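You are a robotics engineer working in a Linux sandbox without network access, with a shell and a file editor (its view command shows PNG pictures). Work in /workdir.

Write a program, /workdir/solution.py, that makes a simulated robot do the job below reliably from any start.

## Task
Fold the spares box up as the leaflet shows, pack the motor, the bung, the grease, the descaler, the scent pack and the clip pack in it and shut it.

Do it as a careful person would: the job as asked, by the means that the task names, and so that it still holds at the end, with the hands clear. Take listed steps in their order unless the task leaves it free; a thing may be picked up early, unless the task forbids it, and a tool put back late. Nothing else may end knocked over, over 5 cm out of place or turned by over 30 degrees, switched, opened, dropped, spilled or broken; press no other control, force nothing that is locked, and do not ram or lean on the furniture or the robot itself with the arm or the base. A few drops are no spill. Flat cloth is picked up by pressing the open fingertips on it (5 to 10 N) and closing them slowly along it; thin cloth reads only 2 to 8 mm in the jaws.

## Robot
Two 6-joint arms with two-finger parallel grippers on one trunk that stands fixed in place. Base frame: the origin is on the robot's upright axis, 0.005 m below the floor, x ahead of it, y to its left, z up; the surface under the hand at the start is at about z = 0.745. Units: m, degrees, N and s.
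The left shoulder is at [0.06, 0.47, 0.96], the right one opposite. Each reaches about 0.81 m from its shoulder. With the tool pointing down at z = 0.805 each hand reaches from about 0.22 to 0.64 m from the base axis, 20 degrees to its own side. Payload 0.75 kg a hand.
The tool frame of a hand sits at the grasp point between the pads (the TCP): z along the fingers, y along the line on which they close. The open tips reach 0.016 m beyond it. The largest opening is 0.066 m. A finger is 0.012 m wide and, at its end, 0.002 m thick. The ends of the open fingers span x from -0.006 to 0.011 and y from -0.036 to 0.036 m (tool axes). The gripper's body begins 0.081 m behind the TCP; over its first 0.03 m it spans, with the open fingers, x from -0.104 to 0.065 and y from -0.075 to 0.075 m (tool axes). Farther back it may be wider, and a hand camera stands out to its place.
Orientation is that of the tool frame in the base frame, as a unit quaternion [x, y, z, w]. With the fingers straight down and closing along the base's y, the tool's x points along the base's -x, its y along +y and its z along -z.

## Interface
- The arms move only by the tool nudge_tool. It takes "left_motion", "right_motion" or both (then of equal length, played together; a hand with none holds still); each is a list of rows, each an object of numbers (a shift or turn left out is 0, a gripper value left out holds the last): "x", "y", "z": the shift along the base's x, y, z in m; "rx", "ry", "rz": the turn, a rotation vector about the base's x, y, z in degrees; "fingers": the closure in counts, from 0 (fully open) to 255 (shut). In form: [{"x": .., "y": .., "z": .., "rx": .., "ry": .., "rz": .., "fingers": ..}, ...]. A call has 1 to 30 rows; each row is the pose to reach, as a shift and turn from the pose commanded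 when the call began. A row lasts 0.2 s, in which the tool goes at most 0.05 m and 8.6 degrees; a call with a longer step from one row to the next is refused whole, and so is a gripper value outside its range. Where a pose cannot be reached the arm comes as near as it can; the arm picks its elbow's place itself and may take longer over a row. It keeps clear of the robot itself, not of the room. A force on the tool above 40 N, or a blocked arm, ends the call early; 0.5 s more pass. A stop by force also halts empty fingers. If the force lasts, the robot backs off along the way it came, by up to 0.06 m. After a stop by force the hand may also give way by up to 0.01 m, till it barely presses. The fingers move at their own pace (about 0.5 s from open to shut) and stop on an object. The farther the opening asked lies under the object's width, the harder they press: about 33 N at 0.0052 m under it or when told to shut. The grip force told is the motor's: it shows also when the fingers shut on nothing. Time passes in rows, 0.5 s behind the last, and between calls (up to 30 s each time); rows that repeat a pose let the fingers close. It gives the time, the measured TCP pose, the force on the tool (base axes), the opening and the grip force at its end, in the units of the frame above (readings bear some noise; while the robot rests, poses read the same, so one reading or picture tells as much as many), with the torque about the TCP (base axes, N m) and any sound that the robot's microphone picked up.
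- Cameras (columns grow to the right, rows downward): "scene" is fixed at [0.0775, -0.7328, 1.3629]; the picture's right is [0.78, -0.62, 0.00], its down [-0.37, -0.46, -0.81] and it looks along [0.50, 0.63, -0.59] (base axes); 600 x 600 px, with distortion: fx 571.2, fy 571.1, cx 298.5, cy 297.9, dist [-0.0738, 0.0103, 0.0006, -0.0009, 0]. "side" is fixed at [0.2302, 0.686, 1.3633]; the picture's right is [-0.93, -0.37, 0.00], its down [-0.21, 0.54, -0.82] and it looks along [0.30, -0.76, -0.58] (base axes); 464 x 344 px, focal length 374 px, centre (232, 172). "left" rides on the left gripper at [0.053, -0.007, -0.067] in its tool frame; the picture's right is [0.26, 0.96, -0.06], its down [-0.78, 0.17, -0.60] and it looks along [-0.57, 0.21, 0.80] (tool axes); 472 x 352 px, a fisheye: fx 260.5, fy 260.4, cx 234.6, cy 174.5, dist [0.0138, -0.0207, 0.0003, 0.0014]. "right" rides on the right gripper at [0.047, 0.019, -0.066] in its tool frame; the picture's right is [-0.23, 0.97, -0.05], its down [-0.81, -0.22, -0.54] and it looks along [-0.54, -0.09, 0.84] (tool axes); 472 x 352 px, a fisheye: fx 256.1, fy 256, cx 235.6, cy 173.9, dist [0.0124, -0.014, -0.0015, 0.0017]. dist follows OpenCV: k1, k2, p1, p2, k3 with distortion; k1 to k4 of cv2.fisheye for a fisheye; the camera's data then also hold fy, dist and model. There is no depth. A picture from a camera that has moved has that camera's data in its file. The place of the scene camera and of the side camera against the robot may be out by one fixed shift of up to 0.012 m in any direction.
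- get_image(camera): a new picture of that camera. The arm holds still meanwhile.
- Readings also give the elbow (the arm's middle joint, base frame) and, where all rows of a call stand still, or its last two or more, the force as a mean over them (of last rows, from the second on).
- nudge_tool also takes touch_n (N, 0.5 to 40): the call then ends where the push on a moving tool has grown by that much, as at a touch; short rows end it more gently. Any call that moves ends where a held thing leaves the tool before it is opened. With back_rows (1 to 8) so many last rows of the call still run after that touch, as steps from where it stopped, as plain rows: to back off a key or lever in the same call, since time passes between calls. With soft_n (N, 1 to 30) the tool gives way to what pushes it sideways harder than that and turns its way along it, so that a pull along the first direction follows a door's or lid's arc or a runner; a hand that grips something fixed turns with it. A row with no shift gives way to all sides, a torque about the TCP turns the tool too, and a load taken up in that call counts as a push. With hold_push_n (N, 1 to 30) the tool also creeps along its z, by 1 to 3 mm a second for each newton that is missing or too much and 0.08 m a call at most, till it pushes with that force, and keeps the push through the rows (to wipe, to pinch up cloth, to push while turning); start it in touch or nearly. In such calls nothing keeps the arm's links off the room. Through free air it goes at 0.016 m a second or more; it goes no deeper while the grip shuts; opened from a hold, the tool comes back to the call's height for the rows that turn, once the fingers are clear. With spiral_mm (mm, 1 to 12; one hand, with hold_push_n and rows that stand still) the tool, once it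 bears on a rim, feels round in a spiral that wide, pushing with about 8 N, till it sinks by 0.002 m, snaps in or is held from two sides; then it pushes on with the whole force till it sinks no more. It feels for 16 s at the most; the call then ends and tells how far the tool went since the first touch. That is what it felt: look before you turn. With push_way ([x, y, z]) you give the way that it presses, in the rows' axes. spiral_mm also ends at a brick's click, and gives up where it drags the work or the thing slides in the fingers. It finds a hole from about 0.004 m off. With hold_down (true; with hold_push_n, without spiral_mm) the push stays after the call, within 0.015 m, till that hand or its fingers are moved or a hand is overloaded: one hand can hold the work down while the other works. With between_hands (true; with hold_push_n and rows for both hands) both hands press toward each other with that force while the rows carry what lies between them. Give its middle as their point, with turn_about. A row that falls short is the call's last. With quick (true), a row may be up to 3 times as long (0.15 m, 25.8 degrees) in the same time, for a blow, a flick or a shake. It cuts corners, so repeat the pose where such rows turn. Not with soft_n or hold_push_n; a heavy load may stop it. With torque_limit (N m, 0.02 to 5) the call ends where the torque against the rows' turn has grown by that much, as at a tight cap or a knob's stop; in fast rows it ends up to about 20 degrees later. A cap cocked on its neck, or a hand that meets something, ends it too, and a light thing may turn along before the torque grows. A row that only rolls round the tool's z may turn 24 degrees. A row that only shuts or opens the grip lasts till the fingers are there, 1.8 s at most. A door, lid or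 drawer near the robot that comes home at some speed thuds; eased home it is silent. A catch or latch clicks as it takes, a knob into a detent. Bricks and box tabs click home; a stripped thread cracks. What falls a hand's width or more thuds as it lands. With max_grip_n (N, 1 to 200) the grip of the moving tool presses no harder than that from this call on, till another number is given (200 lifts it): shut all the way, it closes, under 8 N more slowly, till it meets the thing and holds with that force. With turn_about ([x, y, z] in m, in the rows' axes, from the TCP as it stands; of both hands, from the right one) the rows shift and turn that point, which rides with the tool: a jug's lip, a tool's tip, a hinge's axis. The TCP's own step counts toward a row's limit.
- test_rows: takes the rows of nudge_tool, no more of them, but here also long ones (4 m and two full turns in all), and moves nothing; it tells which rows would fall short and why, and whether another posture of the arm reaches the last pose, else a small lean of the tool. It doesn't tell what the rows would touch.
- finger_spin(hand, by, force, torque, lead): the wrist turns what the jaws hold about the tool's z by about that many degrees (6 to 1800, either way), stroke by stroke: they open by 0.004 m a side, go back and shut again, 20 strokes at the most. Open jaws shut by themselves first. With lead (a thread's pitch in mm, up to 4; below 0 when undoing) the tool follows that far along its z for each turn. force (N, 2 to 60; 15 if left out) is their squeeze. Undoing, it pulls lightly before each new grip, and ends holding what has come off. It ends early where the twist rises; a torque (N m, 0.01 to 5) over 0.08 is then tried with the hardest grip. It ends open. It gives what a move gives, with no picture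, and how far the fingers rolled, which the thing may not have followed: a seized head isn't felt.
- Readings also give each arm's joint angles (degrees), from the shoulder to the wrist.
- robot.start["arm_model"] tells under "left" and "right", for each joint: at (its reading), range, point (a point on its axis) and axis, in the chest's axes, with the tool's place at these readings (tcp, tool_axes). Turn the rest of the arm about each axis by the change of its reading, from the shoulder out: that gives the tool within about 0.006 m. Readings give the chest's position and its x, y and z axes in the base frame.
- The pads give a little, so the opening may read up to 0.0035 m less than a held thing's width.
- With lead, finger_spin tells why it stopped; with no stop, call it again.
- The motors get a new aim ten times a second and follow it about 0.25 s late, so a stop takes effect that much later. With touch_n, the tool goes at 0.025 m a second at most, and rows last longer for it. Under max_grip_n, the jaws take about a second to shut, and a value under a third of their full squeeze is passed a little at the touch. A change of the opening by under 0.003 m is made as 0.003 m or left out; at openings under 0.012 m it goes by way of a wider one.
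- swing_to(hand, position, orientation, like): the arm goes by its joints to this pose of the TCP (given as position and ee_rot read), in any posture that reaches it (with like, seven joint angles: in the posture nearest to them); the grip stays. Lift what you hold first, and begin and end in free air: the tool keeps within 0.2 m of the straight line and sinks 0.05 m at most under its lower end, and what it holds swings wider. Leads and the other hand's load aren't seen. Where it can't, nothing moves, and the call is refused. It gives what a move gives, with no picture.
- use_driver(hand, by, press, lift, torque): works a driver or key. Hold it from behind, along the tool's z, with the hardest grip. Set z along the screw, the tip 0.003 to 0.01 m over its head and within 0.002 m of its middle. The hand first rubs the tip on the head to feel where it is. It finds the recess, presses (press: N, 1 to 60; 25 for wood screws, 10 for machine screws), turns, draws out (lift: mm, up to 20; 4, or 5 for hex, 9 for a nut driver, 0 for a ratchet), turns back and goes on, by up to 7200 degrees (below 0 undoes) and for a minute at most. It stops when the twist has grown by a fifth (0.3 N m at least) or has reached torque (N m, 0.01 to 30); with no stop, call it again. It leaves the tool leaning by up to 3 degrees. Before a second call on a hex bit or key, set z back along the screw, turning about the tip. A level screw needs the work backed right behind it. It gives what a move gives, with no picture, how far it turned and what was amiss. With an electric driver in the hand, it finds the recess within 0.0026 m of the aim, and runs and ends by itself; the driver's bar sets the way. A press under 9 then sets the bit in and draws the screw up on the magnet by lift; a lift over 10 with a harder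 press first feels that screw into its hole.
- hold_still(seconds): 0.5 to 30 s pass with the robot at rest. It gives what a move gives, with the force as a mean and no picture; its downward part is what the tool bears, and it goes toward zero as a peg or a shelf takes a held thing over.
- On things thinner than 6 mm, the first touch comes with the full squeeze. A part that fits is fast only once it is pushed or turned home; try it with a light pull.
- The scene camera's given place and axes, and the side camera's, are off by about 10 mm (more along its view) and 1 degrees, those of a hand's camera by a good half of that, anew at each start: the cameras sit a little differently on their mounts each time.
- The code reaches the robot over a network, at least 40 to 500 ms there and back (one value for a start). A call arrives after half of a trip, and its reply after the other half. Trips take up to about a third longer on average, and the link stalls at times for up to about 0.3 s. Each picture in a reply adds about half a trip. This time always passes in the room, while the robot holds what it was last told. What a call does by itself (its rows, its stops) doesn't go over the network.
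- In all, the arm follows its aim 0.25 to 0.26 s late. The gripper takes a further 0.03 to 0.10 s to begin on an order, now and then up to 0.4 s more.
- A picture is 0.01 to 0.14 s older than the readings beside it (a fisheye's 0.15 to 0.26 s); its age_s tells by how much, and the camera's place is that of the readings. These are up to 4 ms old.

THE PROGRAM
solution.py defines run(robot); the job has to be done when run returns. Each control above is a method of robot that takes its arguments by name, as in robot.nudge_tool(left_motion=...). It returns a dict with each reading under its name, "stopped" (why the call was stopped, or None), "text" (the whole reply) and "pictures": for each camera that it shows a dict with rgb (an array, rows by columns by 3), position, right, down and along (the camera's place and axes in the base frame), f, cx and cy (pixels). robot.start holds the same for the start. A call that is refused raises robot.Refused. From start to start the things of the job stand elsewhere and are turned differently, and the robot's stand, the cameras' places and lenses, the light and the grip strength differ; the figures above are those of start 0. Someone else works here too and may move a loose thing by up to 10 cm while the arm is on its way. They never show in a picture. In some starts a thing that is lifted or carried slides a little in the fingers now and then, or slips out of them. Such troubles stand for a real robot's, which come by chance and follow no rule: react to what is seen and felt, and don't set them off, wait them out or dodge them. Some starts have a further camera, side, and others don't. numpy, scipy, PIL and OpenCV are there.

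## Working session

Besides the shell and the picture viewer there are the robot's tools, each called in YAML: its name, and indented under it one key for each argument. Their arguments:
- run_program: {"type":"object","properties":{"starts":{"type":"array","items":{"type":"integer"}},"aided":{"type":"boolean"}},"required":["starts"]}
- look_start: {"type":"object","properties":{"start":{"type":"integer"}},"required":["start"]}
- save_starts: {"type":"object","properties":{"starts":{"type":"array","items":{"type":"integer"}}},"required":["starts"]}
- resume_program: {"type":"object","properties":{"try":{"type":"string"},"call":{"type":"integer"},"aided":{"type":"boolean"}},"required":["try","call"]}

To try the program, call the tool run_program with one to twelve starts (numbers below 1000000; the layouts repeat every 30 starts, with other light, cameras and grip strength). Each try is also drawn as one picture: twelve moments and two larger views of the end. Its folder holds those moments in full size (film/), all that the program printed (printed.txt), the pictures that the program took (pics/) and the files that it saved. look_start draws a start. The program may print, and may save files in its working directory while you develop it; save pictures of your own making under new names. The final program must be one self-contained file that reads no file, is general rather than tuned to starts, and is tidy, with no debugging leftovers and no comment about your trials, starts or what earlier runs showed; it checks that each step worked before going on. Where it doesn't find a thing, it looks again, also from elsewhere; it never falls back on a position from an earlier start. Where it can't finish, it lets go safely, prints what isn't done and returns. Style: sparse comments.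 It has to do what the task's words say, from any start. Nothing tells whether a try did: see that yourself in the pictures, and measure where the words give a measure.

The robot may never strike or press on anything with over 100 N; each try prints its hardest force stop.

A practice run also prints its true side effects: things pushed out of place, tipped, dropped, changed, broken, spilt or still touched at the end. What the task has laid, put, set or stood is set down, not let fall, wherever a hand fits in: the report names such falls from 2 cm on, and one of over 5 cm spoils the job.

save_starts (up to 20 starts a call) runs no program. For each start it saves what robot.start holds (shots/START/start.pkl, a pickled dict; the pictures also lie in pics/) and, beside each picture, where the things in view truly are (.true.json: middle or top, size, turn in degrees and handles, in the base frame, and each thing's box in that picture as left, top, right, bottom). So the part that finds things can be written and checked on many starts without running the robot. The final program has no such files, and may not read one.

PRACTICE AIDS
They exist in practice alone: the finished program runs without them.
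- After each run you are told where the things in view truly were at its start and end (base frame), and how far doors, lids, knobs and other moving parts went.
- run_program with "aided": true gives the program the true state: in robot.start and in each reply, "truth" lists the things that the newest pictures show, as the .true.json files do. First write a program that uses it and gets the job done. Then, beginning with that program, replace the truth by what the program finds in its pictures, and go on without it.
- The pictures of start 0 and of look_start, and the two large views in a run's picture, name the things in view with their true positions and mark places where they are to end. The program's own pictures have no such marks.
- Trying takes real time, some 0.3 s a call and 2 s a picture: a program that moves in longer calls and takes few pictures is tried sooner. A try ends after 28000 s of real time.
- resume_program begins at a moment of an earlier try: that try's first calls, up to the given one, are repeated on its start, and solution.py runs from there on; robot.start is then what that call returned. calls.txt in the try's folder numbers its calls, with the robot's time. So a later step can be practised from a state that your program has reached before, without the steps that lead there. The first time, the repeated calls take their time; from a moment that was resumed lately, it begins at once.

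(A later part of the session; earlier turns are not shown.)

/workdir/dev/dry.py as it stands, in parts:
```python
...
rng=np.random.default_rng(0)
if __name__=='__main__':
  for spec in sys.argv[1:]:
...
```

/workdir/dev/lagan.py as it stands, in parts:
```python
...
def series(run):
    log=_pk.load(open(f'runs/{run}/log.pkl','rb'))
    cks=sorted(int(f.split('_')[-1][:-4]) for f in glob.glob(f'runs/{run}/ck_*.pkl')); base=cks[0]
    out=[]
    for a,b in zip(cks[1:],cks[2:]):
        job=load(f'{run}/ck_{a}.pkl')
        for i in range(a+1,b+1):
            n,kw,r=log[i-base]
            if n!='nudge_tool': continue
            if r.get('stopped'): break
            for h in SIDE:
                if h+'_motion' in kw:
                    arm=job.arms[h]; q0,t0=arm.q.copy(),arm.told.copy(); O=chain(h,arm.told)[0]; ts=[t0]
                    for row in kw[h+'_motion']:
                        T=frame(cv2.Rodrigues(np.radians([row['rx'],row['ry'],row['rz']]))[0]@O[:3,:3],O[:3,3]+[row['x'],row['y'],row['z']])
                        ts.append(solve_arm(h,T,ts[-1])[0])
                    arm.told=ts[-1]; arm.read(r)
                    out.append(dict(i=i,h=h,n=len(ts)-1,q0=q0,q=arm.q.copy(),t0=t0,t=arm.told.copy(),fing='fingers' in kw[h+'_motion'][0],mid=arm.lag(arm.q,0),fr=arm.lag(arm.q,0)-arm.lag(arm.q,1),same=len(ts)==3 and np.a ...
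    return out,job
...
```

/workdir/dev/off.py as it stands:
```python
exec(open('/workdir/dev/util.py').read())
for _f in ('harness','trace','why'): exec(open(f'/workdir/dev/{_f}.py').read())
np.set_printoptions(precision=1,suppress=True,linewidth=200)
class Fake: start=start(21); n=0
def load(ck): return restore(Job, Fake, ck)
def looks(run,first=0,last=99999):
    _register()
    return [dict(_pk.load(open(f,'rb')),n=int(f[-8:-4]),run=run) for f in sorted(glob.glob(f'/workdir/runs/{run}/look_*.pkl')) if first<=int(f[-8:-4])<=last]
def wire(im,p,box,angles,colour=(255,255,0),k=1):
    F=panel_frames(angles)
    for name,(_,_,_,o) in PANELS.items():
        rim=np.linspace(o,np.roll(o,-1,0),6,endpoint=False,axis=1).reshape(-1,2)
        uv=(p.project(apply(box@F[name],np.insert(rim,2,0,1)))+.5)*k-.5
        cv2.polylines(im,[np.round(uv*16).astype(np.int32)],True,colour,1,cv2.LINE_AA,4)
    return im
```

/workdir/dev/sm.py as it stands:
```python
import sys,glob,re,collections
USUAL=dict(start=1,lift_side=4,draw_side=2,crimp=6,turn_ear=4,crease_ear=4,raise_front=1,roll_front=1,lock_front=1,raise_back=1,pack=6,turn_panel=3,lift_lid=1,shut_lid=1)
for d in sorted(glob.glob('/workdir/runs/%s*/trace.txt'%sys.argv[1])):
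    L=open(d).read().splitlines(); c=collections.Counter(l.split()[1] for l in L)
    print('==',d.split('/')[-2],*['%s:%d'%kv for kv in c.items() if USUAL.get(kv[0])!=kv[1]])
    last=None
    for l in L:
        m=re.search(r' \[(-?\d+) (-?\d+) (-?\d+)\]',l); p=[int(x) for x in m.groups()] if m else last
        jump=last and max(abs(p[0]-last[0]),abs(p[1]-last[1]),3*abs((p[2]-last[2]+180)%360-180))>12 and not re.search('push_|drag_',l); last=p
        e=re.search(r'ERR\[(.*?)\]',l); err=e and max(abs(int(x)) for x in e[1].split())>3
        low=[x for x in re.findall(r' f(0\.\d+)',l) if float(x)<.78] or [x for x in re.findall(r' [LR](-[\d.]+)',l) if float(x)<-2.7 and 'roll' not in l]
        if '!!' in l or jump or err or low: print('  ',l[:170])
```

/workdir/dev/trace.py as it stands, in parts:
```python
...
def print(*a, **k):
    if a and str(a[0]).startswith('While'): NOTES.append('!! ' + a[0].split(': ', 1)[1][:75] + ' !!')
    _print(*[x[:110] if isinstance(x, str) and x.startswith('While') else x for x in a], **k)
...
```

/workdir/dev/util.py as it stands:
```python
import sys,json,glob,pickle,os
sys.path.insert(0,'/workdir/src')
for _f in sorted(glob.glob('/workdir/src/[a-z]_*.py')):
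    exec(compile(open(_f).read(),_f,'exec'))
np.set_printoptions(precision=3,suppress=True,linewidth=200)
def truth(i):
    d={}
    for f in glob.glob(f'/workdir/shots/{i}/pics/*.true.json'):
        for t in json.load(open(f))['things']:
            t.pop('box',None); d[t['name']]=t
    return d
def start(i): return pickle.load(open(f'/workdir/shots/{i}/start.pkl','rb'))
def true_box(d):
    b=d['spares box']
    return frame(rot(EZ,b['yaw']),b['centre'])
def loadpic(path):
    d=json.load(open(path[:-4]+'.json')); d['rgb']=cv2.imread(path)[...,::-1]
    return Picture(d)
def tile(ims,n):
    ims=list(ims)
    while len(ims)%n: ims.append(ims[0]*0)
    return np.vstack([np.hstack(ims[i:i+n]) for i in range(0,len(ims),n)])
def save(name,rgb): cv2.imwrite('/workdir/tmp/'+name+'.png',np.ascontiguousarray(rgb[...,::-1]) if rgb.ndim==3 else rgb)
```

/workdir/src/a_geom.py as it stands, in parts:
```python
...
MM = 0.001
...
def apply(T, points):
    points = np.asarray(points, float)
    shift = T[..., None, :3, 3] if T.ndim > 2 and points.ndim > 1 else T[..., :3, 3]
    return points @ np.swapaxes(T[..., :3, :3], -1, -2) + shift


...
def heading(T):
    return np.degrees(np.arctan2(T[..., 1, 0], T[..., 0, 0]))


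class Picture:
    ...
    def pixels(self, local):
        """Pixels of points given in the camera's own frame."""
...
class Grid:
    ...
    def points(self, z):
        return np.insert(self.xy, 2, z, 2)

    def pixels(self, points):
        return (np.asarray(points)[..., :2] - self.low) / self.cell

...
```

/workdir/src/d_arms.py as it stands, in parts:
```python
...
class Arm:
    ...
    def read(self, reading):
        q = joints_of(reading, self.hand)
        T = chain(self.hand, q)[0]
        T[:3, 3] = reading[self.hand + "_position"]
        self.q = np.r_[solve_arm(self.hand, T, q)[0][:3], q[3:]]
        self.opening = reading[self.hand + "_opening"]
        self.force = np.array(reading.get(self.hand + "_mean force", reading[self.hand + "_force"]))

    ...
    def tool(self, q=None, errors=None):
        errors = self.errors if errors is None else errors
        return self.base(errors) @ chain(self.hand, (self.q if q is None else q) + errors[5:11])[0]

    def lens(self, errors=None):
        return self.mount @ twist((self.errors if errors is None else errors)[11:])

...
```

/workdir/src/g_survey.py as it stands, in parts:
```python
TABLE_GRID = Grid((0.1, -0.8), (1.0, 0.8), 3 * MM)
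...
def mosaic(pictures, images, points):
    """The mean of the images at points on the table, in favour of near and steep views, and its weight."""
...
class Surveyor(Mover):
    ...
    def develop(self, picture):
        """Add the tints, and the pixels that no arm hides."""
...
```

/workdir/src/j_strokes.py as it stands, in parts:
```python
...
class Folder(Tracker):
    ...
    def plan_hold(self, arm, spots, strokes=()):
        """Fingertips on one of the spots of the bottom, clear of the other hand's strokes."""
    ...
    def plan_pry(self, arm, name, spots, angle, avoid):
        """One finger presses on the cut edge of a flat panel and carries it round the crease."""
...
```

run_program:
  starts: [33,34,35,36,38,39,40,43]

```text
start 33: the program ran to its end; ended at 1713 s after 595 calls; force stops 0; side effects: none; picture: runs/068_start33/film.png
truly, at the start (base frame, m): spares box middle [0.446, -0.017, 0.746], turned 3.0 degrees; motor middle [0.511, 0.396, 0.76], turned -137.0 degrees; spares box inside top [0.445, -0.016, 0.747], turned 3.0 degrees; bung middle [0.626, 0.237, 0.755], turned -154.0 degrees; grease middle [0.635, -0.257, 0.755], turned 52.0 degrees; descaler middle [0.347, -0.3, 0.756], turned -48.0 degrees; scent pack middle [0.552, -0.412, 0.757], turned -125.0 degrees; clip pack middle [0.731, 0.333, 0.754], turned -74.0 degrees; spares box left front ear middle [0.335, -0.132, 0.746], turned to -0.0 degrees (shut 90.0, open 0.0); spares box left side middle [0.329, -0.024, 0.746], turned to 0.0 degrees (shut 90.0, open 0.0); spares box front wall middle [0.452, -0.124, 0.746], turned to -0.0 degrees (shut 90.0, open 0.0); spares box wall top middle [0.454, -0.153, 0.746], turned to -0.0 degrees (shut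 90.0, open 0.0); spares box inner wall middle [0.455, -0.182, 0.746], turned to -0.0 degrees (shut 90.0, open 0.0); spares box left back ear middle [0.322, 0.082, 0.746], turned to 0.0 degrees (shut 90.0, open 0.0); spares box back wall middle [0.439, 0.09, 0.746], turned to -0.0 degrees (shut 90.0, open 0.0); spares box right front ear middle [0.569, -0.118, 0.746], turned to -0.0 degrees (shut 90.0, open 0.0)
truly, at the end (base frame, m): spares box middle [0.407, -0.004, 0.746], turned -2.0 degrees; motor middle [0.407, 0.037, 0.763], turned 168.0 degrees; spares box inside top [0.407, -0.002, 0.747], turned -2.0 degrees; bung middle [0.46, 0.027, 0.758], turned -125.0 degrees; grease middle [0.357, 0.031, 0.758], turned 139.0 degrees; descaler middle [0.411, -0.034, 0.759], turned -100.0 degrees; scent pack middle [0.455, -0.036, 0.76], turned -95.0 degrees; clip pack middle [0.358, -0.031, 0.757], turned 87.0 degrees; spares box wall top middle [0.404, -0.082, 0.798], turned to 79.6 degrees (shut 90.0, open 0.0); spares box front wall middle [0.404, -0.086, 0.772], turned to 89.5 degrees (shut 90.0, open 0.0); spares box left front ear middle [0.341, -0.08, 0.772], turned to 89.6 degrees (shut 90.0, open 0.0); spares box lid flap middle [0.404, -0.074, 0.783], turned to 89.2 degrees (shut 90.0, open 0.0); spares box inner wall middle [0.404, -0.079, 0.773], turned to 99.5 degrees (shut 90.0, open 0.0); spares box left back ear middle [0.347, 0.077, 0.772], turned to 89.9 degrees (shut 90.0, open 0.0); spares box back wall middle [0.41, 0.079, 0.772], turned to 87.4 degrees (shut 90.0, open 0.0); spares box right front ear middle [0.466, -0.085, 0.772], turned to 89.6 degrees (shut 90.0, open 0.0)
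truly, parts that move: spares box left front ear turns from 90 (shut) to 0 (open) degrees: -0 at the start, -22.9 to 154.6 on the way, 89.6 at the end; spares box left side turns from 90 (shut) to 0 (open) degrees: 0 at the start, 0 to 144.4 on the way, 89.5 at the end; spares box front wall turns from 90 (shut) to 0 (open) degrees: -0 at the start, -2.5 to 90.6 on the way, 89.5 at the end; spares box wall top turns from 90 (shut) to 0 (open) degrees: -0 at the start, -0 to 91.8 on the way, 79.6 at the end; spares box inner wall turns from 90 (shut) to 0 (open) degrees: -0 at the start, -0 to 108.3 on the way, 99.5 at the end; spares box left back ear turns from 90 (shut) to 0 (open) degrees: 0 at the start, -22.5 to 164.4 on the way, 89.9 at the end; spares box back wall turns from 90 (shut) to 0 (open) degrees: -0 at the start, -0 to 90.6 on the way, 87.4 at the end; spares box right front ear turns from 90 (shut) to 0 (open) degrees: -0 at the start, -19 to 154.8 on the way, 89.6 at the end
While making room: the motor is not where it was
DONE
end call 595 sim 1712.5
real time 1752

start 34: the program ran to its end; ended at 2063 s after 698 calls; force stops 0; side effects: none; picture: runs/068_start34/film.png
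truly, at the start (base frame, m): spares box middle [0.48, 0.002, 0.743], turned 6.0 degrees; motor middle [0.584, -0.396, 0.756], turned -173.0 degrees; spares box inside top [0.479, 0.003, 0.744], turned 6.0 degrees; bung middle [0.609, 0.478, 0.752], turned -38.0 degrees; grease middle [0.486, 0.399, 0.752], turned -113.0 degrees; descaler middle [0.516, -0.324, 0.753], turned 49.0 degrees; scent pack middle [0.656, 0.149, 0.754], turned -162.0 degrees; clip pack middle [0.598, -0.251, 0.75], turned -141.0 degrees; spares box left front ear middle [0.375, -0.118, 0.743], turned to -0.0 degrees (shut 90.0, open 0.0); spares box left side middle [0.363, -0.011, 0.743], turned to 0.0 degrees (shut 90.0, open 0.0); spares box left lid wing middle [0.351, 0.201, 0.743], turned to 0.0 degrees (shut 90.0, open 0.0); spares box left back ear middle [0.352, 0.095, 0.743], turned to 0.0 degrees (shut 90.0, open 0.0); spares box front wall middle [0.491, -0.105, 0.743], turned to -0.0 degrees (shut 90.0, open 0.0); spares box wall top middle [0.494, -0.134, 0.743], turned to -0.0 degrees (shut 90.0, open 0.0); spares box inner wall middle [0.497, -0.162, 0.743], turned to -0.0 degrees (shut 90.0, open 0.0); spares box lid middle [0.457, 0.21, 0.743], turned to 0.0 degrees (shut 90.0, open 0.0)
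truly, at the end (base frame, m): spares box middle [0.437, -0.012, 0.743], turned 3.0 degrees; motor middle [0.436, 0.028, 0.759], turned -49.0 degrees; spares box inside top [0.437, -0.01, 0.744], turned 3.0 degrees; bung middle [0.492, 0.021, 0.755], turned -110.0 degrees; grease middle [0.379, 0.013, 0.755], turned -98.0 degrees; descaler middle [0.446, -0.042, 0.756], turned 93.0 degrees; scent pack middle [0.49, -0.039, 0.757], turned -88.0 degrees; clip pack middle [0.39, -0.046, 0.753], turned -86.0 degrees; spares box wall top middle [0.441, -0.09, 0.794], turned to 88.5 degrees (shut 90.0, open 0.0); spares box left front ear middle [0.379, -0.094, 0.769], turned to 89.6 degrees (shut 90.0, open 0.0); spares box front wall middle [0.442, -0.094, 0.769], turned to 89.4 degrees (shut 90.0, open 0.0); spares box inner wall middle [0.441, -0.087, 0.769], turned to 90.7 degrees (shut 90.0, open 0.0); spares box lid flap middle [0.441, -0.082, 0.772], turned to 87.1 degrees (shut 90.0, open 0.0); spares box left back ear middle [0.37, 0.063, 0.769], turned to 90.1 degrees (shut 90.0, open 0.0); spares box back wall middle [0.433, 0.071, 0.769], turned to 87.6 degrees (shut 90.0, open 0.0); spares box right front ear middle [0.504, -0.087, 0.769], turned to 89.6 degrees (shut 90.0, open 0.0)
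truly, parts that move: spares box left front ear turns from 90 (shut) to 0 (open) degrees: -0 at the start, -27.8 to 154.5 on the way, 89.6 at the end; spares box left side turns from 90 (shut) to 0 (open) degrees: 0 at the start, 0 to 146.3 on the way, 89.6 at the end; spares box left lid wing turns from 90 (shut) to 0 (open) degrees: 0 at the start, 0 to 161.1 on the way, 90.6 at the end; spares box left back ear turns from 90 (shut) to 0 (open) degrees: 0 at the start, -27.8 to 165 on the way, 90.1 at the end; spares box front wall turns from 90 (shut) to 0 (open) degrees: -0 at the start, -4.1 to 90.6 on the way, 89.4 at the end; spares box wall top turns from 90 (shut) to 0 (open) degrees: -0 at the start, -0 to 97.7 on the way, 88.5 at the end; spares box inner wall turns from 90 (shut) to 0 (open) degrees: -0 at the start, -0 to 108.9 on the way, 90.7 at the end; spares box lid turns from 90 (shut) to 0 (open) degrees: 0 at the start, -1.7 to 92.6 on the way, 92.6 at the end
While rolling the front wall over: there is no room for the hand
While rolling the front wall over: there is no room for the hand
While rolling the front wall over: there is no room for the hand
While rolling the front wall over: there is no room for the hand
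While rolling the front wall over: there is no room for the hand
While rolling the front wall over: there is no room for the hand
DONE
end call 698 sim 2062.9
real time 2033

start 35: the program ran to its end; ended at 1944 s after 656 calls; force stops 0; side effects: none; picture: runs/068_start35/film.png
truly, at the start (base frame, m): spares box middle [0.441, -0.019, 0.737], turned 23.0 degrees; motor middle [0.377, 0.462, 0.75], turned -144.0 degrees; spares box inside top [0.44, -0.018, 0.739], turned 23.0 degrees; bung middle [0.411, -0.296, 0.747], turned -5.0 degrees; grease middle [0.634, 0.261, 0.746], turned -15.0 degrees; descaler middle [0.536, -0.295, 0.746], turned 62.0 degrees; scent pack middle [0.36, 0.365, 0.748], turned 23.0 degrees; clip pack middle [0.518, -0.425, 0.744], turned -135.0 degrees; spares box lid middle [0.358, 0.173, 0.737], turned to 0.0 degrees (shut 90.0, open 0.0); spares box lid flap middle [0.32, 0.262, 0.737], turned to 0.0 degrees (shut 90.0, open 0.0); spares box right lid wing middle [0.455, 0.218, 0.737], turned to 0.0 degrees (shut 90.0, open 0.0); spares box back wall middle [0.398, 0.079, 0.737], turned to -0.0 degrees (shut 90.0, open 0.0); spares box left lid wing middle [0.259, 0.134, 0.737], turned to 0.0 degrees (shut 90.0, open 0.0); spares box right back ear middle [0.506, 0.125, 0.737], turned to 0.0 degrees (shut 90.0, open 0.0); spares box left back ear middle [0.291, 0.032, 0.737], turned to 0.0 degrees (shut 90.0, open 0.0); spares box left front ear middle [0.376, -0.164, 0.737], turned to -0.0 degrees (shut 90.0, open 0.0)
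truly, at the end (base frame, m): spares box middle [0.404, 0.002, 0.737], turned 4.0 degrees; motor middle [0.4, 0.045, 0.753], turned -80.0 degrees; spares box inside top [0.404, 0.004, 0.739], turned 4.0 degrees; bung middle [0.456, 0.041, 0.75], turned 134.0 degrees; grease middle [0.35, 0.027, 0.749], turned -146.0 degrees; descaler middle [0.403, -0.025, 0.749], turned -86.0 degrees; scent pack middle [0.46, -0.018, 0.751], turned 93.0 degrees; clip pack middle [0.405, -0.025, 0.769], turned 93.0 degrees; spares box wall top middle [0.409, -0.076, 0.788], turned to 89.4 degrees (shut 90.0, open 0.0); spares box back wall middle [0.398, 0.085, 0.763], turned to 87.5 degrees (shut 90.0, open 0.0); spares box front wall middle [0.409, -0.079, 0.763], turned to 89.4 degrees (shut 90.0, open 0.0); spares box left back ear middle [0.335, 0.076, 0.763], turned to 90.3 degrees (shut 90.0, open 0.0); spares box lid flap middle [0.408, -0.068, 0.771], turned to 88.5 degrees (shut 90.0, open 0.0); spares box inner wall middle [0.409, -0.072, 0.763], turned to 89.8 degrees (shut 90.0, open 0.0); spares box right back ear middle [0.461, 0.085, 0.763], turned to 90.3 degrees (shut 90.0, open 0.0); spares box right front ear middle [0.471, -0.072, 0.763], turned to 89.6 degrees (shut 90.0, open 0.0)
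truly, parts that move: spares box lid turns from 90 (shut) to 0 (open) degrees: 0 at the start, -2.7 to 91.9 on the way, 91 at the end; spares box lid flap turns from 90 (shut) to 0 (open) degrees: 0 at the start, 0 to 134.4 on the way, 88.5 at the end; spares box right lid wing turns from 90 (shut) to 0 (open) degrees: 0 at the start, 0 to 160.6 on the way, 92 at the end; spares box back wall turns from 90 (shut) to 0 (open) degrees: -0 at the start, -0 to 90.6 on the way, 87.5 at the end; spares box left lid wing turns from 90 (shut) to 0 (open) degrees: 0 at the start, -0.1 to 160.5 on the way, 92.2 at the end; spares box right back ear turns from 90 (shut) to 0 (open) degrees: 0 at the start, -10 to 165.8 on the way, 90.3 at the end; spares box left back ear turns from 90 (shut) to 0 (open) degrees: 0 at the start, -24.2 to 165.2 on the way, 90.3 at the end; spares box left front ear turns from 90 (shut) to 0 (open) degrees: -0 at the start, -24.4 to 154.2 on the way, 89.6 at the end
While packing the bung: stopped in row 2 (right hand): the held thing left the tool; the commanded pose is now
While packing the scent pack: the scent pack is not where it was
DONE
end call 656 sim 1943.8
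real time 1910

start 36: the program ran to its end; ended at 722 s after 254 calls; force stops 0; side effects: none; picture: runs/068_start36/film.png
truly, at the start (base frame, m): spares box middle [0.436, -0.074, 0.741], turned -16.0 degrees; motor middle [0.591, 0.278, 0.754], turned -99.0 degrees; spares box inside top [0.437, -0.073, 0.742], turned -16.0 degrees; bung middle [0.345, 0.268, 0.75], turned -150.0 degrees; grease middle [0.329, -0.358, 0.751], turned 41.0 degrees; descaler middle [0.372, 0.404, 0.751], turned -113.0 degrees; scent pack middle [0.627, -0.24, 0.752], turned 36.0 degrees; clip pack middle [0.424, -0.437, 0.748], turned -45.0 degrees; spares box left lid wing middle [0.391, 0.159, 0.741], turned to 0.0 degrees (shut 90.0, open 0.0); spares box lid middle [0.493, 0.127, 0.741], turned to 0.0 degrees (shut 90.0, open 0.0); spares box left back ear middle [0.352, 0.06, 0.741], turned to 0.0 degrees (shut 90.0, open 0.0); spares box lid flap middle [0.519, 0.221, 0.741], turned to 0.0 degrees (shut 90.0, open 0.0); spares box back wall middle [0.465, 0.029, 0.741], turned to -0.0 degrees (shut 90.0, open 0.0); spares box right lid wing middle [0.596, 0.102, 0.741], turned to 0.0 degrees (shut 90.0, open 0.0); spares box left side middle [0.323, -0.043, 0.741], turned to 0.0 degrees (shut 90.0, open 0.0); spares box left front ear middle [0.295, -0.146, 0.741], turned to -0.0 degrees (shut 90.0, open 0.0)
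truly, at the end (base frame, m): spares box middle [0.398, 0.004, 0.741], turned -1.0 degrees; motor middle [0.497, 0.43, 0.754], turned -104.0 degrees; spares box inside top [0.398, 0.006, 0.742], turned -1.0 degrees; bung middle [0.487, 0.534, 0.75], turned -139.0 degrees; grease middle [0.329, -0.358, 0.751], turned 41.0 degrees; descaler middle [0.321, 0.353, 0.751], turned -126.0 degrees; scent pack middle [0.627, -0.24, 0.752], turned 36.0 degrees; clip pack middle [0.424, -0.437, 0.748], turned -45.0 degrees; spares box lid flap middle [0.403, 0.311, 0.741], turned to 0.0 degrees (shut 90.0, open 0.0); spares box lid middle [0.402, 0.213, 0.741], turned to -0.0 degrees (shut 90.0, open 0.0); spares box left lid wing middle [0.295, 0.219, 0.741], turned to 0.0 degrees (shut 90.0, open 0.0); spares box inner wall middle [0.395, -0.16, 0.741], turned to 0.0 degrees (shut 90.0, open 0.0); spares box right lid wing middle [0.508, 0.215, 0.741], turned to 0.0 degrees (shut 90.0, open 0.0); spares box wall top middle [0.395, -0.132, 0.741], turned to 0.0 degrees (shut 90.0, open 0.0); spares box back wall middle [0.4, 0.111, 0.741], turned to 0.0 degrees (shut 90.0, open 0.0); spares box left back ear middle [0.283, 0.113, 0.741], turned to 0.0 degrees (shut 90.0, open 0.0)
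truly, parts that move: spares box left lid wing turns from 90 (shut) to 0 (open) degrees: 0 at the start, 0 to 0 on the way, 0 at the end; spares box lid turns from 90 (shut) to 0 (open) degrees: 0 at the start, 0 to 0 on the way, -0 at the end; spares box left back ear turns from 90 (shut) to 0 (open) degrees: 0 at the start, 0 to 0 on the way, 0 at the end; spares box lid flap turns from 90 (shut) to 0 (open) degrees: 0 at the start, 0 to 0 on the way, 0 at the end; spares box back wall turns from 90 (shut) to 0 (open) degrees: -0 at the start, -0 to -0 on the way, 0 at the end; spares box right lid wing turns from 90 (shut) to 0 (open) degrees: 0 at the start, 0 to 0 on the way, 0 at the end; spares box left side turns from 90 (shut) to 0 (open) degrees: 0 at the start, 0 to 0 on the way, 0 at the end; spares box left front ear turns from 90 (shut) to 0 (open) degrees: -0 at the start, -0 to -0 on the way, 0 at the end
While making room: the descaler is not where it was
While lifting the sides: there is no room for the hand
While lifting the sides: there is no room for the hand
While lifting the sides: there is no room for the hand
While lifting the sides: there is no room for the hand
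While lifting the sides: there is no room for the hand
While lifting the sides: there is no room for the hand
While lifting the sides: there is no room for the hand
While lifting the sides: there is no room for the hand
While lifting the sides: there is no room for the hand
While lifting the sides: there is no room for the hand
While lifting the sides: there is no room for the hand
While lifting the sides: there is no room for the hand
While lifting the sides: there is no room for the hand
NOT DONE
end call 254 sim 721.5
real time 764

start 38: the program ran to its end; ended at 1864 s after 640 calls; force stops 0; side effects: none; picture: runs/068_start38/film.png
truly, at the start (base frame, m): spares box middle [0.452, -0.018, 0.749], turned -17.0 degrees; motor middle [0.302, -0.352, 0.764], turned -159.0 degrees; spares box inside top [0.452, -0.016, 0.751], turned -17.0 degrees; bung middle [0.329, 0.436, 0.759], turned -87.0 degrees; grease middle [0.3, -0.278, 0.759], turned 116.0 degrees; descaler middle [0.45, 0.458, 0.758], turned 178.0 degrees; scent pack middle [0.403, -0.283, 0.762], turned -82.0 degrees; clip pack middle [0.476, 0.348, 0.757], turned 161.0 degrees; spares box left front ear middle [0.309, -0.086, 0.749], turned to -0.0 degrees (shut 90.0, open 0.0); spares box wall top middle [0.412, -0.148, 0.749], turned to -0.0 degrees (shut 90.0, open 0.0); spares box front wall middle [0.421, -0.12, 0.749], turned to -0.0 degrees (shut 90.0, open 0.0); spares box inner wall middle [0.404, -0.175, 0.749], turned to -0.0 degrees (shut 90.0, open 0.0); spares box left side middle [0.34, 0.016, 0.749], turned to 0.0 degrees (shut 90.0, open 0.0); spares box left back ear middle [0.371, 0.119, 0.749], turned to 0.0 degrees (shut 90.0, open 0.0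); spares box left lid wing middle [0.412, 0.217, 0.749], turned to 0.0 degrees (shut 90.0, open 0.0); spares box right front ear middle [0.533, -0.154, 0.749], turned to -0.0 degrees (shut 90.0, open 0.0)
truly, at the end (base frame, m): spares box middle [0.406, -0.014, 0.749], turned 0.0 degrees; motor middle [0.404, 0.023, 0.767], turned 95.0 degrees; spares box inside top [0.406, -0.013, 0.751], turned 0.0 degrees; bung middle [0.456, 0.022, 0.762], turned 138.0 degrees; grease middle [0.35, 0.016, 0.762], turned 39.0 degrees; descaler middle [0.403, -0.037, 0.761], turned -91.0 degrees; scent pack middle [0.455, -0.045, 0.765], turned -90.0 degrees; clip pack middle [0.405, -0.037, 0.78], turned -89.0 degrees; spares box wall top middle [0.406, -0.093, 0.801], turned to 89.2 degrees (shut 90.0, open 0.0); spares box left front ear middle [0.344, -0.093, 0.775], turned to 89.6 degrees (shut 90.0, open 0.0); spares box front wall middle [0.406, -0.096, 0.775], turned to 89.4 degrees (shut 90.0, open 0.0); spares box inner wall middle [0.406, -0.089, 0.775], turned to 90.0 degrees (shut 90.0, open 0.0); spares box lid flap middle [0.406, -0.085, 0.778], turned to 86.7 degrees (shut 90.0, open 0.0); spares box right front ear middle [0.469, -0.093, 0.775], turned to 89.6 degrees (shut 90.0, open 0.0); spares box back wall middle [0.406, 0.068, 0.775], turned to 87.6 degrees (shut 90.0, open 0.0); spares box left back ear middle [0.343, 0.064, 0.775], turned to 90.0 degrees (shut 90.0, open 0.0)
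truly, parts that move: spares box left front ear turns from 90 (shut) to 0 (open) degrees: -0 at the start, -25.7 to 153.5 on the way, 89.6 at the end; spares box wall top turns from 90 (shut) to 0 (open) degrees: -0 at the start, -0 to 93.8 on the way, 89.2 at the end; spares box front wall turns from 90 (shut) to 0 (open) degrees: -0 at the start, -2.3 to 90.6 on the way, 89.4 at the end; spares box inner wall turns from 90 (shut) to 0 (open) degrees: -0 at the start, -0 to 108 on the way, 90 at the end; spares box left side turns from 90 (shut) to 0 (open) degrees: 0 at the start, 0 to 145.6 on the way, 89.6 at the end; spares box left back ear turns from 90 (shut) to 0 (open) degrees: 0 at the start, -25.6 to 163.4 on the way, 90 at the end; spares box left lid wing turns from 90 (shut) to 0 (open) degrees: 0 at the start, -0.4 to 160.3 on the way, 91.4 at the end; spares box right front ear turns from 90 (shut) to 0 (open) degrees: -0 at the start, -16.9 to 153.2 on the way, 89.6 at the end
While making room: the clip pack is not where it was
DONE
end call 640 sim 1863.8
real time 1849

start 39: the program ran to its end; ended at 1338 s after 447 calls; force stops 0; side effects: spares front is still touched; spares inner is still touched; picture: runs/068_start39/film.png
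truly, at the start (base frame, m): spares box middle [0.418, 0.032, 0.743], turned 30.0 degrees; motor middle [0.4, -0.255, 0.756], turned -109.0 degrees; spares box inside top [0.417, 0.033, 0.744], turned 30.0 degrees; bung middle [0.418, 0.424, 0.752], turned -152.0 degrees; grease middle [0.54, 0.238, 0.752], turned -14.0 degrees; descaler middle [0.611, 0.452, 0.753], turned -144.0 degrees; scent pack middle [0.362, -0.318, 0.754], turned -29.0 degrees; clip pack middle [0.643, -0.133, 0.749], turned 63.0 degrees; spares box left front ear middle [0.37, -0.12, 0.743], turned to -0.0 degrees (shut 90.0, open 0.0); spares box left side middle [0.316, -0.027, 0.743], turned to 0.0 degrees (shut 90.0, open 0.0); spares box lid middle [0.314, 0.213, 0.743], turned to -0.0 degrees (shut 90.0, open 0.0); spares box right lid wing middle [0.405, 0.269, 0.743], turned to 0.0 degrees (shut 90.0, open 0.0); spares box back wall middle [0.365, 0.125, 0.743], turned to -0.0 degrees (shut 90.0, open 0.0); spares box front wall middle [0.472, -0.061, 0.743], turned to -0.0 degrees (shut 90.0, open 0.0); spares box wall top middle [0.486, -0.086, 0.743], turned to -0.0 degrees (shut 90.0, open 0.0); spares box right back ear middle [0.466, 0.183, 0.743], turned to 0.0 degrees (shut 90.0, open 0.0)
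truly, at the end (base frame, m): spares box middle [0.404, 0.009, 0.743], turned 3.0 degrees; motor middle [0.48, -0.356, 0.756], turned -94.0 degrees; spares box inside top [0.404, 0.01, 0.744], turned 3.0 degrees; bung middle [0.418, 0.424, 0.752], turned -152.0 degrees; grease middle [0.492, 0.489, 0.752], turned -10.0 degrees; descaler middle [0.611, 0.452, 0.753], turned -144.0 degrees; scent pack middle [0.362, -0.318, 0.754], turned -29.0 degrees; clip pack middle [0.643, -0.133, 0.749], turned 63.0 degrees; spares box inner wall middle [0.408, -0.067, 0.768], turned to 90.0 degrees (shut 90.0, open 0.0); spares box front wall middle [0.409, -0.073, 0.768], turned to 89.6 degrees (shut 90.0, open 0.0); spares box wall top middle [0.409, -0.07, 0.794], turned to 90.6 degrees (shut 90.0, open 0.0); spares box left front ear middle [0.346, -0.073, 0.768], turned to 89.6 degrees (shut 90.0, open 0.0); spares box right front ear middle [0.471, -0.067, 0.768], turned to 89.6 degrees (shut 90.0, open 0.0); spares box left side middle [0.313, 0.004, 0.768], turned to 89.3 degrees (shut 90.0, open 0.0); spares box right side middle [0.496, 0.013, 0.768], turned to 89.3 degrees (shut 90.0, open 0.0); spares box lid middle [0.395, 0.198, 0.811], turned to -0.2 degrees (shut 90.0, open 0.0)
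truly, parts that move: spares box left front ear turns from 90 (shut) to 0 (open) degrees: -0 at the start, -26.9 to 154.1 on the way, 89.6 at the end; spares box left side turns from 90 (shut) to 0 (open) degrees: 0 at the start, 0 to 146 on the way, 89.3 at the end; spares box lid turns from 90 (shut) to 0 (open) degrees: -0 at the start, -0.4 to 3.5 on the way, -0.2 at the end; spares box right lid wing turns from 90 (shut) to 0 (open) degrees: 0 at the start, 0 to 0 on the way, 0 at the end; spares box back wall turns from 90 (shut) to 0 (open) degrees: -0 at the start, -0.1 to 1 on the way, -0.1 at the end; spares box front wall turns from 90 (shut) to 0 (open) degrees: -0 at the start, -4 to 90.6 on the way, 89.6 at the end; spares box wall top turns from 90 (shut) to 0 (open) degrees: -0 at the start, -0 to 97.7 on the way, 90.6 at the end; spares box right back ear turns from 90 (shut) to 0 (open) degrees: 0 at the start, -14.8 to 163.8 on the way, 92.1 at the end
end call 447 sim 1337.6
  File "solution.py", line 2858, in go
    print('DONE' if job.work() else 'NOT DONE'); Job.attempt = _attempt; job.stand_back()
  File "solution.py", line 2675, in work
    if not self.attempt(action, *arguments) and not any(self.attempt(self.recover) for _ in range(3)):
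  File "solution.py", line 2824, in _traced_act
    return _attempt(job, action, *args)
  File "solution.py", line 2662, in attempt
    action(*arguments)
  File "solution.py", line 2432, in raise_back
    self.tip_and_sweep(arm, "front", 6, "back", LID, [(225, 0)], 100)
  File "solution.py", line 2320, in tip_and_sweep
    self.inspect(arm, name)
  File "solution.py", line 2807, in _traced_inspect
    job.inspecting = names; return _inspect(job, arm, *names, **k)
  File "solution.py", line 1535, in inspect
    box, angles, found = read_box(sights, scene.box, scene.angles, names, span)
  File "solution.py", line 2846, in read_box
    r = _read_box(sights, *a)
  File "solution.py", line 1508, in read_box
    fit = fit_box(sights, place, find_folds(sights, place, guess, expected, names), names)
  File "solution.py", line 1467, in find_folds
    angle = max([angles[name], *range(-20 * (angles[PANELS[name][0]] > 45), 112, 5)], key=rated)
  File "solution.py", line 1465, in rated
    return sum(s.rate(box, trial) for s in sights) - surprise(trial, expected)
  File "solution.py", line 1465, in <genexpr>
    return sum(s.rate(box, trial) for s in sights) - surprise(trial, expected)
  File "solution.py", line 1428, in rate
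    chosen, _, _, strength, outer = self.match(frames, 2)
  File "solution.py", line 1417, in match
    profiles = np.mean([sample(self.layers, (uv + side)[:, None] + normals[:, None] * offsets[:, None]) for side in along], 0)
  File "solution.py", line 139, in sample
    out = cv2.remap(image, grid[..., 0], grid[..., 1], cv2.INTER_LINEAR, borderMode=cv2.BORDER_CONSTANT)
cv2.error: OpenCV(4.12.0) /io/opencv/modules/imgproc/src/imgwarp.cpp:1703: error: (-215:Assertion failed) !_map1.empty() in function 'remap'


real time 1424

start 40: the program ran to its end; ended at 1683 s after 626 calls; force stops 0; side effects: none; picture: runs/068_start40/film.png
truly, at the start (base frame, m): spares box middle [0.438, 0.023, 0.749], turned 5.0 degrees; motor middle [0.434, 0.399, 0.761], turned 7.0 degrees; spares box inside top [0.438, 0.025, 0.75], turned 5.0 degrees; bung middle [0.593, 0.334, 0.758], turned -61.0 degrees; grease middle [0.73, -0.281, 0.759], turned -81.0 degrees; descaler middle [0.444, -0.445, 0.758], turned 59.0 degrees; scent pack middle [0.425, 0.501, 0.759], turned 87.0 degrees; clip pack middle [0.371, -0.322, 0.756], turned -46.0 degrees; spares box inner wall middle [0.452, -0.14, 0.749], turned to -0.0 degrees (shut 90.0, open 0.0); spares box wall top middle [0.45, -0.112, 0.749], turned to -0.0 degrees (shut 90.0, open 0.0); spares box left front ear middle [0.33, -0.094, 0.749], turned to -0.0 degrees (shut 90.0, open 0.0); spares box front wall middle [0.447, -0.083, 0.749], turned to -0.0 degrees (shut 90.0, open 0.0); spares box left side middle [0.321, 0.013, 0.749], turned to 0.0 degrees (shut 90.0, open 0.0); spares box left back ear middle [0.312, 0.12, 0.749], turned to 0.0 degrees (shut 90.0, open 0.0); spares box right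 front ear middle [0.564, -0.074, 0.749], turned to -0.0 degrees (shut 90.0, open 0.0); spares box left lid wing middle [0.313, 0.226, 0.749], turned to 0.0 degrees (shut 90.0, open 0.0)
truly, at the end (base frame, m): spares box middle [0.409, 0.001, 0.749], turned -1.0 degrees; motor middle [0.409, 0.045, 0.764], turned 77.0 degrees; spares box inside top [0.409, 0.003, 0.75], turned -1.0 degrees; bung middle [0.461, 0.038, 0.761], turned 44.0 degrees; grease middle [0.353, 0.03, 0.762], turned 41.0 degrees; descaler middle [0.412, -0.028, 0.761], turned 89.0 degrees; scent pack middle [0.458, -0.025, 0.762], turned 91.0 degrees; clip pack middle [0.36, -0.028, 0.759], turned -91.0 degrees; spares box wall top middle [0.408, -0.077, 0.8], turned to 87.9 degrees (shut 90.0, open 0.0); spares box left front ear middle [0.345, -0.076, 0.775], turned to 89.6 degrees (shut 90.0, open 0.0); spares box front wall middle [0.408, -0.081, 0.774], turned to 89.4 degrees (shut 90.0, open 0.0); spares box left back ear middle [0.346, 0.08, 0.775], turned to 90.0 degrees (shut 90.0, open 0.0); spares box back wall middle [0.41, 0.084, 0.774], turned to 87.6 degrees (shut 90.0, open 0.0); spares box inner wall middle [0.408, -0.073, 0.775], turned to 91.3 degrees (shut 90.0, open 0.0); spares box lid flap middle [0.408, -0.069, 0.779], turned to 87.3 degrees (shut 90.0, open 0.0); spares box right front ear middle [0.47, -0.078, 0.775], turned to 89.6 degrees (shut 90.0, open 0.0)
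truly, parts that move: spares box inner wall turns from 90 (shut) to 0 (open) degrees: -0 at the start, -0 to 109 on the way, 91.3 at the end; spares box wall top turns from 90 (shut) to 0 (open) degrees: -0 at the start, -0 to 97.4 on the way, 87.9 at the end; spares box left front ear turns from 90 (shut) to 0 (open) degrees: -0 at the start, -25.5 to 153.4 on the way, 89.6 at the end; spares box front wall turns from 90 (shut) to 0 (open) degrees: -0 at the start, -3.4 to 90.6 on the way, 89.4 at the end; spares box left side turns from 90 (shut) to 0 (open) degrees: 0 at the start, 0 to 145.2 on the way, 89.5 at the end; spares box left back ear turns from 90 (shut) to 0 (open) degrees: 0 at the start, -24.6 to 163.5 on the way, 90 at the end; spares box right front ear turns from 90 (shut) to 0 (open) degrees: -0 at the start, -12.7 to 153.6 on the way, 89.6 at the end; spares box left lid wing turns from 90 (shut) to 0 (open) degrees: 0 at the start, 0 to 162 on the way, 92 at the end
DONE
end call 626 sim 1682.5
real time 1770

start 43: the program ran to its end; ended at 1748 s after 637 calls; force stops 0; side effects: none; picture: runs/068_start43/film.png
truly, at the start (base frame, m): spares box middle [0.449, 0.057, 0.739], turned -17.0 degrees; motor middle [0.377, 0.382, 0.752], turned 106.0 degrees; spares box inside top [0.45, 0.058, 0.74], turned -17.0 degrees; bung middle [0.668, -0.252, 0.748], turned 44.0 degrees; grease middle [0.276, 0.447, 0.749], turned -178.0 degrees; descaler middle [0.381, 0.464, 0.748], turned 27.0 degrees; scent pack middle [0.427, -0.332, 0.751], turned -32.0 degrees; clip pack middle [0.655, -0.312, 0.747], turned -9.0 degrees; spares box left back ear middle [0.369, 0.193, 0.739], turned to 0.0 degrees (shut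 90.0, open 0.0); spares box left lid wing middle [0.41, 0.291, 0.739], turned to 0.0 degrees (shut 90.0, open 0.0); spares box left side middle [0.337, 0.092, 0.739], turned to 0.0 degrees (shut 90.0, open 0.0); spares box back wall middle [0.481, 0.159, 0.739], turned to -0.0 degrees (shut 90.0, open 0.0); spares box lid middle [0.511, 0.256, 0.739], turned to 0.0 degrees (shut 90.0, open 0.0); spares box left front ear middle [0.305, -0.011, 0.739], turned to -0.0 degrees (shut 90.0, open 0.0); spares box lid flap middle [0.54, 0.349, 0.739], turned to 0.0 degrees (shut 90.0, open 0.0); spares box right back ear middle [0.592, 0.124, 0.739], turned to 0.0 degrees (shut 90.0, open 0.0)
truly, at the end (base frame, m): spares box middle [0.39, -0.007, 0.739], turned -2.0 degrees; motor middle [0.391, 0.036, 0.755], turned 77.0 degrees; spares box inside top [0.39, -0.006, 0.74], turned -2.0 degrees; bung middle [0.45, 0.026, 0.751], turned 102.0 degrees; grease middle [0.338, 0.029, 0.752], turned 151.0 degrees; descaler middle [0.392, -0.037, 0.751], turned 88.0 degrees; scent pack middle [0.443, -0.037, 0.754], turned -91.0 degrees; clip pack middle [0.342, -0.034, 0.75], turned 89.0 degrees; spares box wall top middle [0.388, -0.086, 0.791], turned to 80.6 degrees (shut 90.0, open 0.0); spares box front wall middle [0.388, -0.089, 0.765], turned to 89.5 degrees (shut 90.0, open 0.0); spares box left front ear middle [0.325, -0.084, 0.765], turned to 89.6 degrees (shut 90.0, open 0.0); spares box inner wall middle [0.388, -0.082, 0.766], turned to 98.5 degrees (shut 90.0, open 0.0); spares box lid flap middle [0.388, -0.078, 0.767], turned to 86.7 degrees (shut 90.0, open 0.0); spares box right front ear middle [0.45, -0.088, 0.765], turned to 89.6 degrees (shut 90.0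, open 0.0); spares box left back ear middle [0.33, 0.073, 0.765], turned to 89.5 degrees (shut 90.0, open 0.0); spares box back wall middle [0.393, 0.075, 0.765], turned to 87.6 degrees (shut 90.0, open 0.0)
truly, parts that move: spares box left back ear turns from 90 (shut) to 0 (open) degrees: 0 at the start, -27.9 to 165.3 on the way, 89.5 at the end; spares box left lid wing turns from 90 (shut) to 0 (open) degrees: 0 at the start, -0.1 to 155.5 on the way, 88 at the end; spares box left side turns from 90 (shut) to 0 (open) degrees: 0 at the start, 0 to 146.9 on the way, 89.6 at the end; spares box back wall turns from 90 (shut) to 0 (open) degrees: -0 at the start, -0 to 90.6 on the way, 87.6 at the end; spares box lid turns from 90 (shut) to 0 (open) degrees: 0 at the start, -2.1 to 93.1 on the way, 93.1 at the end; spares box left front ear turns from 90 (shut) to 0 (open) degrees: -0 at the start, -27.9 to 154.7 on the way, 89.6 at the end; spares box lid flap turns from 90 (shut) to 0 (open) degrees: 0 at the start, 0 to 134.4 on the way, 86.7 at the end; spares box right back ear turns from 90 (shut) to 0 (open) degrees: 0 at the start, -16.1 to 163.9 on the way, 89.4 at the end
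While packing the bung: the bung is not where it was
DONE
end call 637 sim 1747.5
real time 1766
```

```bash
cd /workdir && python3 dev/sm.py 068 | cut -c1-150 | awk '!(/lift_side.*no room/ && n++>1)'
```

```text
== 068_start33 set_aside:2 recover:1 push_blank:2 pack:7
   #62 set_aside motor L-0.0 !! the motor is not where it was !! [447 -18 3]
   #472 pack clip pack L-3.4 [410 5 -2]
   #507 turn_panel W+ 125 L-1.2 f0.75 [406 5 -2] back=29 S-=91 W+=58
== 068_start34 set_aside:3 push_blank:1 drag_box:1 roll_front:7 recover:6
   #400 roll_front  !! there is no room for the hand !! [439 -0 2]
   #410 roll_front  !! there is no room for the hand !! [440 -1 2]
   #415 roll_front  !! there is no room for the hand !! [440 -1 2]
   #420 roll_front  !! there is no room for the hand !! [440 -1 2]
   #425 roll_front  !! there is no room for the hand !! [440 -1 2]
   #430 roll_front  !! there is no room for the hand !! [440 -1 2]
   #572 pack scent pack L-3.4 [444 -2 2]
== 068_start35 set_aside:1 push_blank:2 pack:9 recover:2
   #426 pack bung R-0.5 !! stopped in row 2 (right hand): the held thing left the tool; the commanded  !! [402 6 3]
   #496 pack scent pack L-2.4 !! the scent pack is not where it was !! [401 5 3]
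   #548 pack clip pack R-4.0 [401 5 3]
   #578 turn_panel W- 125 L-3.1 f0.86 [402 7 3] W-=57
== 068_start36 set_aside:3 recover:14 push_blank:3 lift_side:14
   #139 set_aside descaler L-0.0 !! the descaler is not where it was !! [433 -73 -15]
   #223 lift_side 1 !! there is no room for the hand !! [394 4 -1]
   #229 lift_side 1 !! there is no room for the hand !! [394 4 -1]
== 068_start38 set_aside:3 recover:1 push_blank:3 raise_back:2
   #61 set_aside clip pack L-0.2 !! the clip pack is not where it was !! [446 -17 -17]
   #535 pack clip pack L-4.1 [403 -3 -0]
== 068_start39 set_aside:2 push_blank:5 crimp:4
== 068_start40 set_aside:1 push_blank:2 lift_side:5 pack:7
   #536 turn_panel W+ 125 L-0.9 f0.75 [399 8 -1] BE+=94 W+=57
   #547 turn_panel W- 125 L-1.5 f0.75 [399 9 -1] W-=57
   #557 turn_panel flap 135 L-0.2 f0.75 [402 9 -0] back=17 flap=68
== 068_start43 set_aside:1 push_blank:3 pack:8 recover:1 search:1
   #415 pack bung !! the bung is not where it was !! [400 4 -1]
```

```bash
cd /workdir && export OMP_NUM_THREADS=1 && grep -h "raise_back" runs/068*/trace.txt | cut -c1-120; sed -n '14,30p' runs/068_start34/trace.txt | cut -c1-120; cat > tmp/t.py <<'E'
exec(open('/workdir/dev/off.py').read())
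job=load('068_start36/ck_229.pkl'); sc=job.scene
print(job.first_place[:3,3]/MM,job.place[:3,3]/MM,sc.blocks['leaflet'][0][:3,3]/MM,heading(sc.blocks['leaflet'][0]),[(t.name,(t.pose[:2,3]/MM).round()) for t in sc.things])
why()
free=job.plan_pry(job.fore,('front ear',1),[-115],33,None)
if free: job.plan_hold(job.aft,[(0, 20), (0, 0), (0, 45), (0, 68)],[free])
E
python3 tmp/t.py
```

```text
#363 raise_back  R-0.0 L-0.3 [410 5 -2] back=33
#473 raise_back  R-0.0 L-0.3 [444 -2 2] back=32
#387 raise_back  R-0.0 L-0.4 [402 6 3] back=33
#408 raise_back  R-0.0 L-0.4 [402 -2 -0]
#426 raise_back  L-0.4 [403 -3 -0] back=33
#426 raise_back  R-0.0 L-0.4 [401 10 4] back=55
#382 raise_back  R-0.0 L-0.3 [401 9 -0] back=33
#370 raise_back  R-0.0 L-0.3 [400 4 -1] back=33
#261 draw_side S+ L-0.9 f0.85 R-2.2 [443 -2 0] S+=59
#281 crimp S+ 156 L-2.7 [440 -1 1] S+=76 FE+=9
#295 crimp S+ 156 L-1.6 [439 -3 1] S+=82 FE+=-3
#305 turn_ear FE+ L-0.8 R-0.2 [437 -4 1] S+=79 FE+=54
#316 crease_ear FE+ 154 R-1.5 [439 -4 1] S+=76 FE+=87
#326 turn_ear FE- R-0.1 [438 -3 1] FE-=53
#332 crease_ear FE- 154 R-0.1 [440 -2 1] S-=81 FE-=86
#341 turn_ear BE+ R-0.9 L-0.2 [440 -2 1] S+=79 BE+=54
#357 crease_ear BE+ 164 L-1.4 [439 -1 1] S+=75 BE+=91
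#366 turn_ear BE- L-0.1 [441 -1 1] BE-=54
#372 crease_ear BE- 164 L-0.3 [440 -2 1] BE-=92 S+=78
#381 raise_front  L-0.4 R-0.8 [439 0 2] front=42 S-=89
#400 roll_front  !! there is no room for the hand !! [439 -0 2]
#406 recover  [440 -1 2] inner=4 S-=86 FE-=89
#410 roll_front  !! there is no room for the hand !! [440 -1 2]
#413 recover  [440 -1 2]
#415 roll_front  !! there is no room for the hand !! [440 -1 2]
[400.    0.  740.5] [400.    0.  740.5] [ 205.  -485.   738.9] -4.0 [('scent pack', array([ 625., -239.])), ('motor', array([868., 157.])), ('grease', array([495., 430.])), ('descaler', array([369., 406.])), ('bung', array([480., 535.]))]
  why (np.int64(55), np.float64(-0.3100087295571968)) merit -0.0 posture [1.1 1.  1.1 1.2 1.3 1.4] [ 40.  44.  86. -23.  24.  78.]
     step 1 leaflet ball 55 0.64
  why (np.int64(50), np.float64(-0.24249261177107292)) merit -0.0 posture [1.1 1.  1.  1.1 1.2 1.3] [  40.   44.   87.  -25.   24. -100.]
     step 1 leaflet ball 55 0.69
  why (np.int64(5384), np.float64(-0.7229950941312568)) merit -0.6 posture [1. 1. 1. 1. 1.] [-58.  40. 107. -50. -23. -10.]
```

```bash
cd /workdir && export OMP_NUM_THREADS=1 && head -9 runs/068_start36/trace.txt | cut -c1-130; ls dev; cat > dev/lf.py <<'E'
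exec(open('/workdir/dev/off.py').read())
def first_job(run):
    cks=sorted(int(f.split('_')[-1][:-4]) for f in glob.glob(f'runs/{run}/ck_*.pkl'))
    job=load(f'{run}/ck_{cks[1]}.pkl'); ps=[]
    for l in looks(run,0,cks[1]):
        p=l['picture']; p.arm=job.arms[p.arm.hand]; p.pose=p.arm.tool(p.q)@p.arm.lens(); ps.append(job.develop(p))
    return job,ps
def topview(job,ps):
    g=TABLE_GRID; sc=job.scene
    im=mosaic(ps,[p.rgb.astype(np.float32) for p in ps],g.points(sc.table))[0].astype(np.uint8)
    im[abs(sc.inland)<0.002]=(255,0,0)
    F=sc.blocks['leaflet'][0]; cv2.line(im,*[tuple(g.pixels(apply(F,[0,y,0])).astype(int).tolist()) for y in (-.21,.21)],(0,0,255),1)
    for t in sc.things: cv2.putText(im,t.name[:2],tuple(g.pixels(t.pose[:3,3]).astype(int).tolist()),0,.4,(255,255,0))
    return im
if __name__=='__main__':
    save('a',np.hstack([topview(*first_job(r)) for r in sys.argv[1:]]))
E
python3 dev/lf.py 068_start36 068_start34 068_start35 068_start43
```

```text
#0 start  [433 -73 -15]
#120 set_aside grease L-0.0 [433 -73 -15]
#139 set_aside descaler L-0.0 !! the descaler is not where it was !! [433 -73 -15]
#144 recover  [432 -75 -15]
#151 set_aside bung L-0.0 [432 -75 -15]
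#169 push_blank  R-1.6 [383 -42 -15]
#181 push_blank  R-1.2 [402 9 -5]
#195 push_blank  L-0.1 [394 5 -1]
#206 lift_side 1 L-0.7 R-0.2 [394 4 -1] FE+=15
aid.py
an1.py
an10.py
an11.py
an12.py
an13.py
an14.py
an15.py
an16.py
an17.py
an18.py
an2.py
an3.py
an4.py
an5.py
an6.py
an7.py
an8.py
an9.py
build.sh
close.py
dry.py
e1.py
e10.py
e11.py
e12.py
e13.py
e14.py
e15.py
e16.py
e17.py
e18.py
e19.py
e2.py
e20.py
e21.py
e22.py
e23.py
e24.py
e25.py
e26.py
e3.py
e4.py
e5.py
e6.py
e7.py
e8.py
e9.py
ed.py
fail.py
film.py
fit0.py
harness.py
lagan.py
lead.py
lg.py
lid.py
mont.py
off.py
pk.py
reach.py
rect.py
roll.py
shorts.py
sm.py
st.py
tdata.py
th.py
tips.py
told.py
tools.py
top.py
top2.py
top3.py
tr.py
trace.py
trs.py
tv.py
util.py
vw.py
why.py
x.py
```

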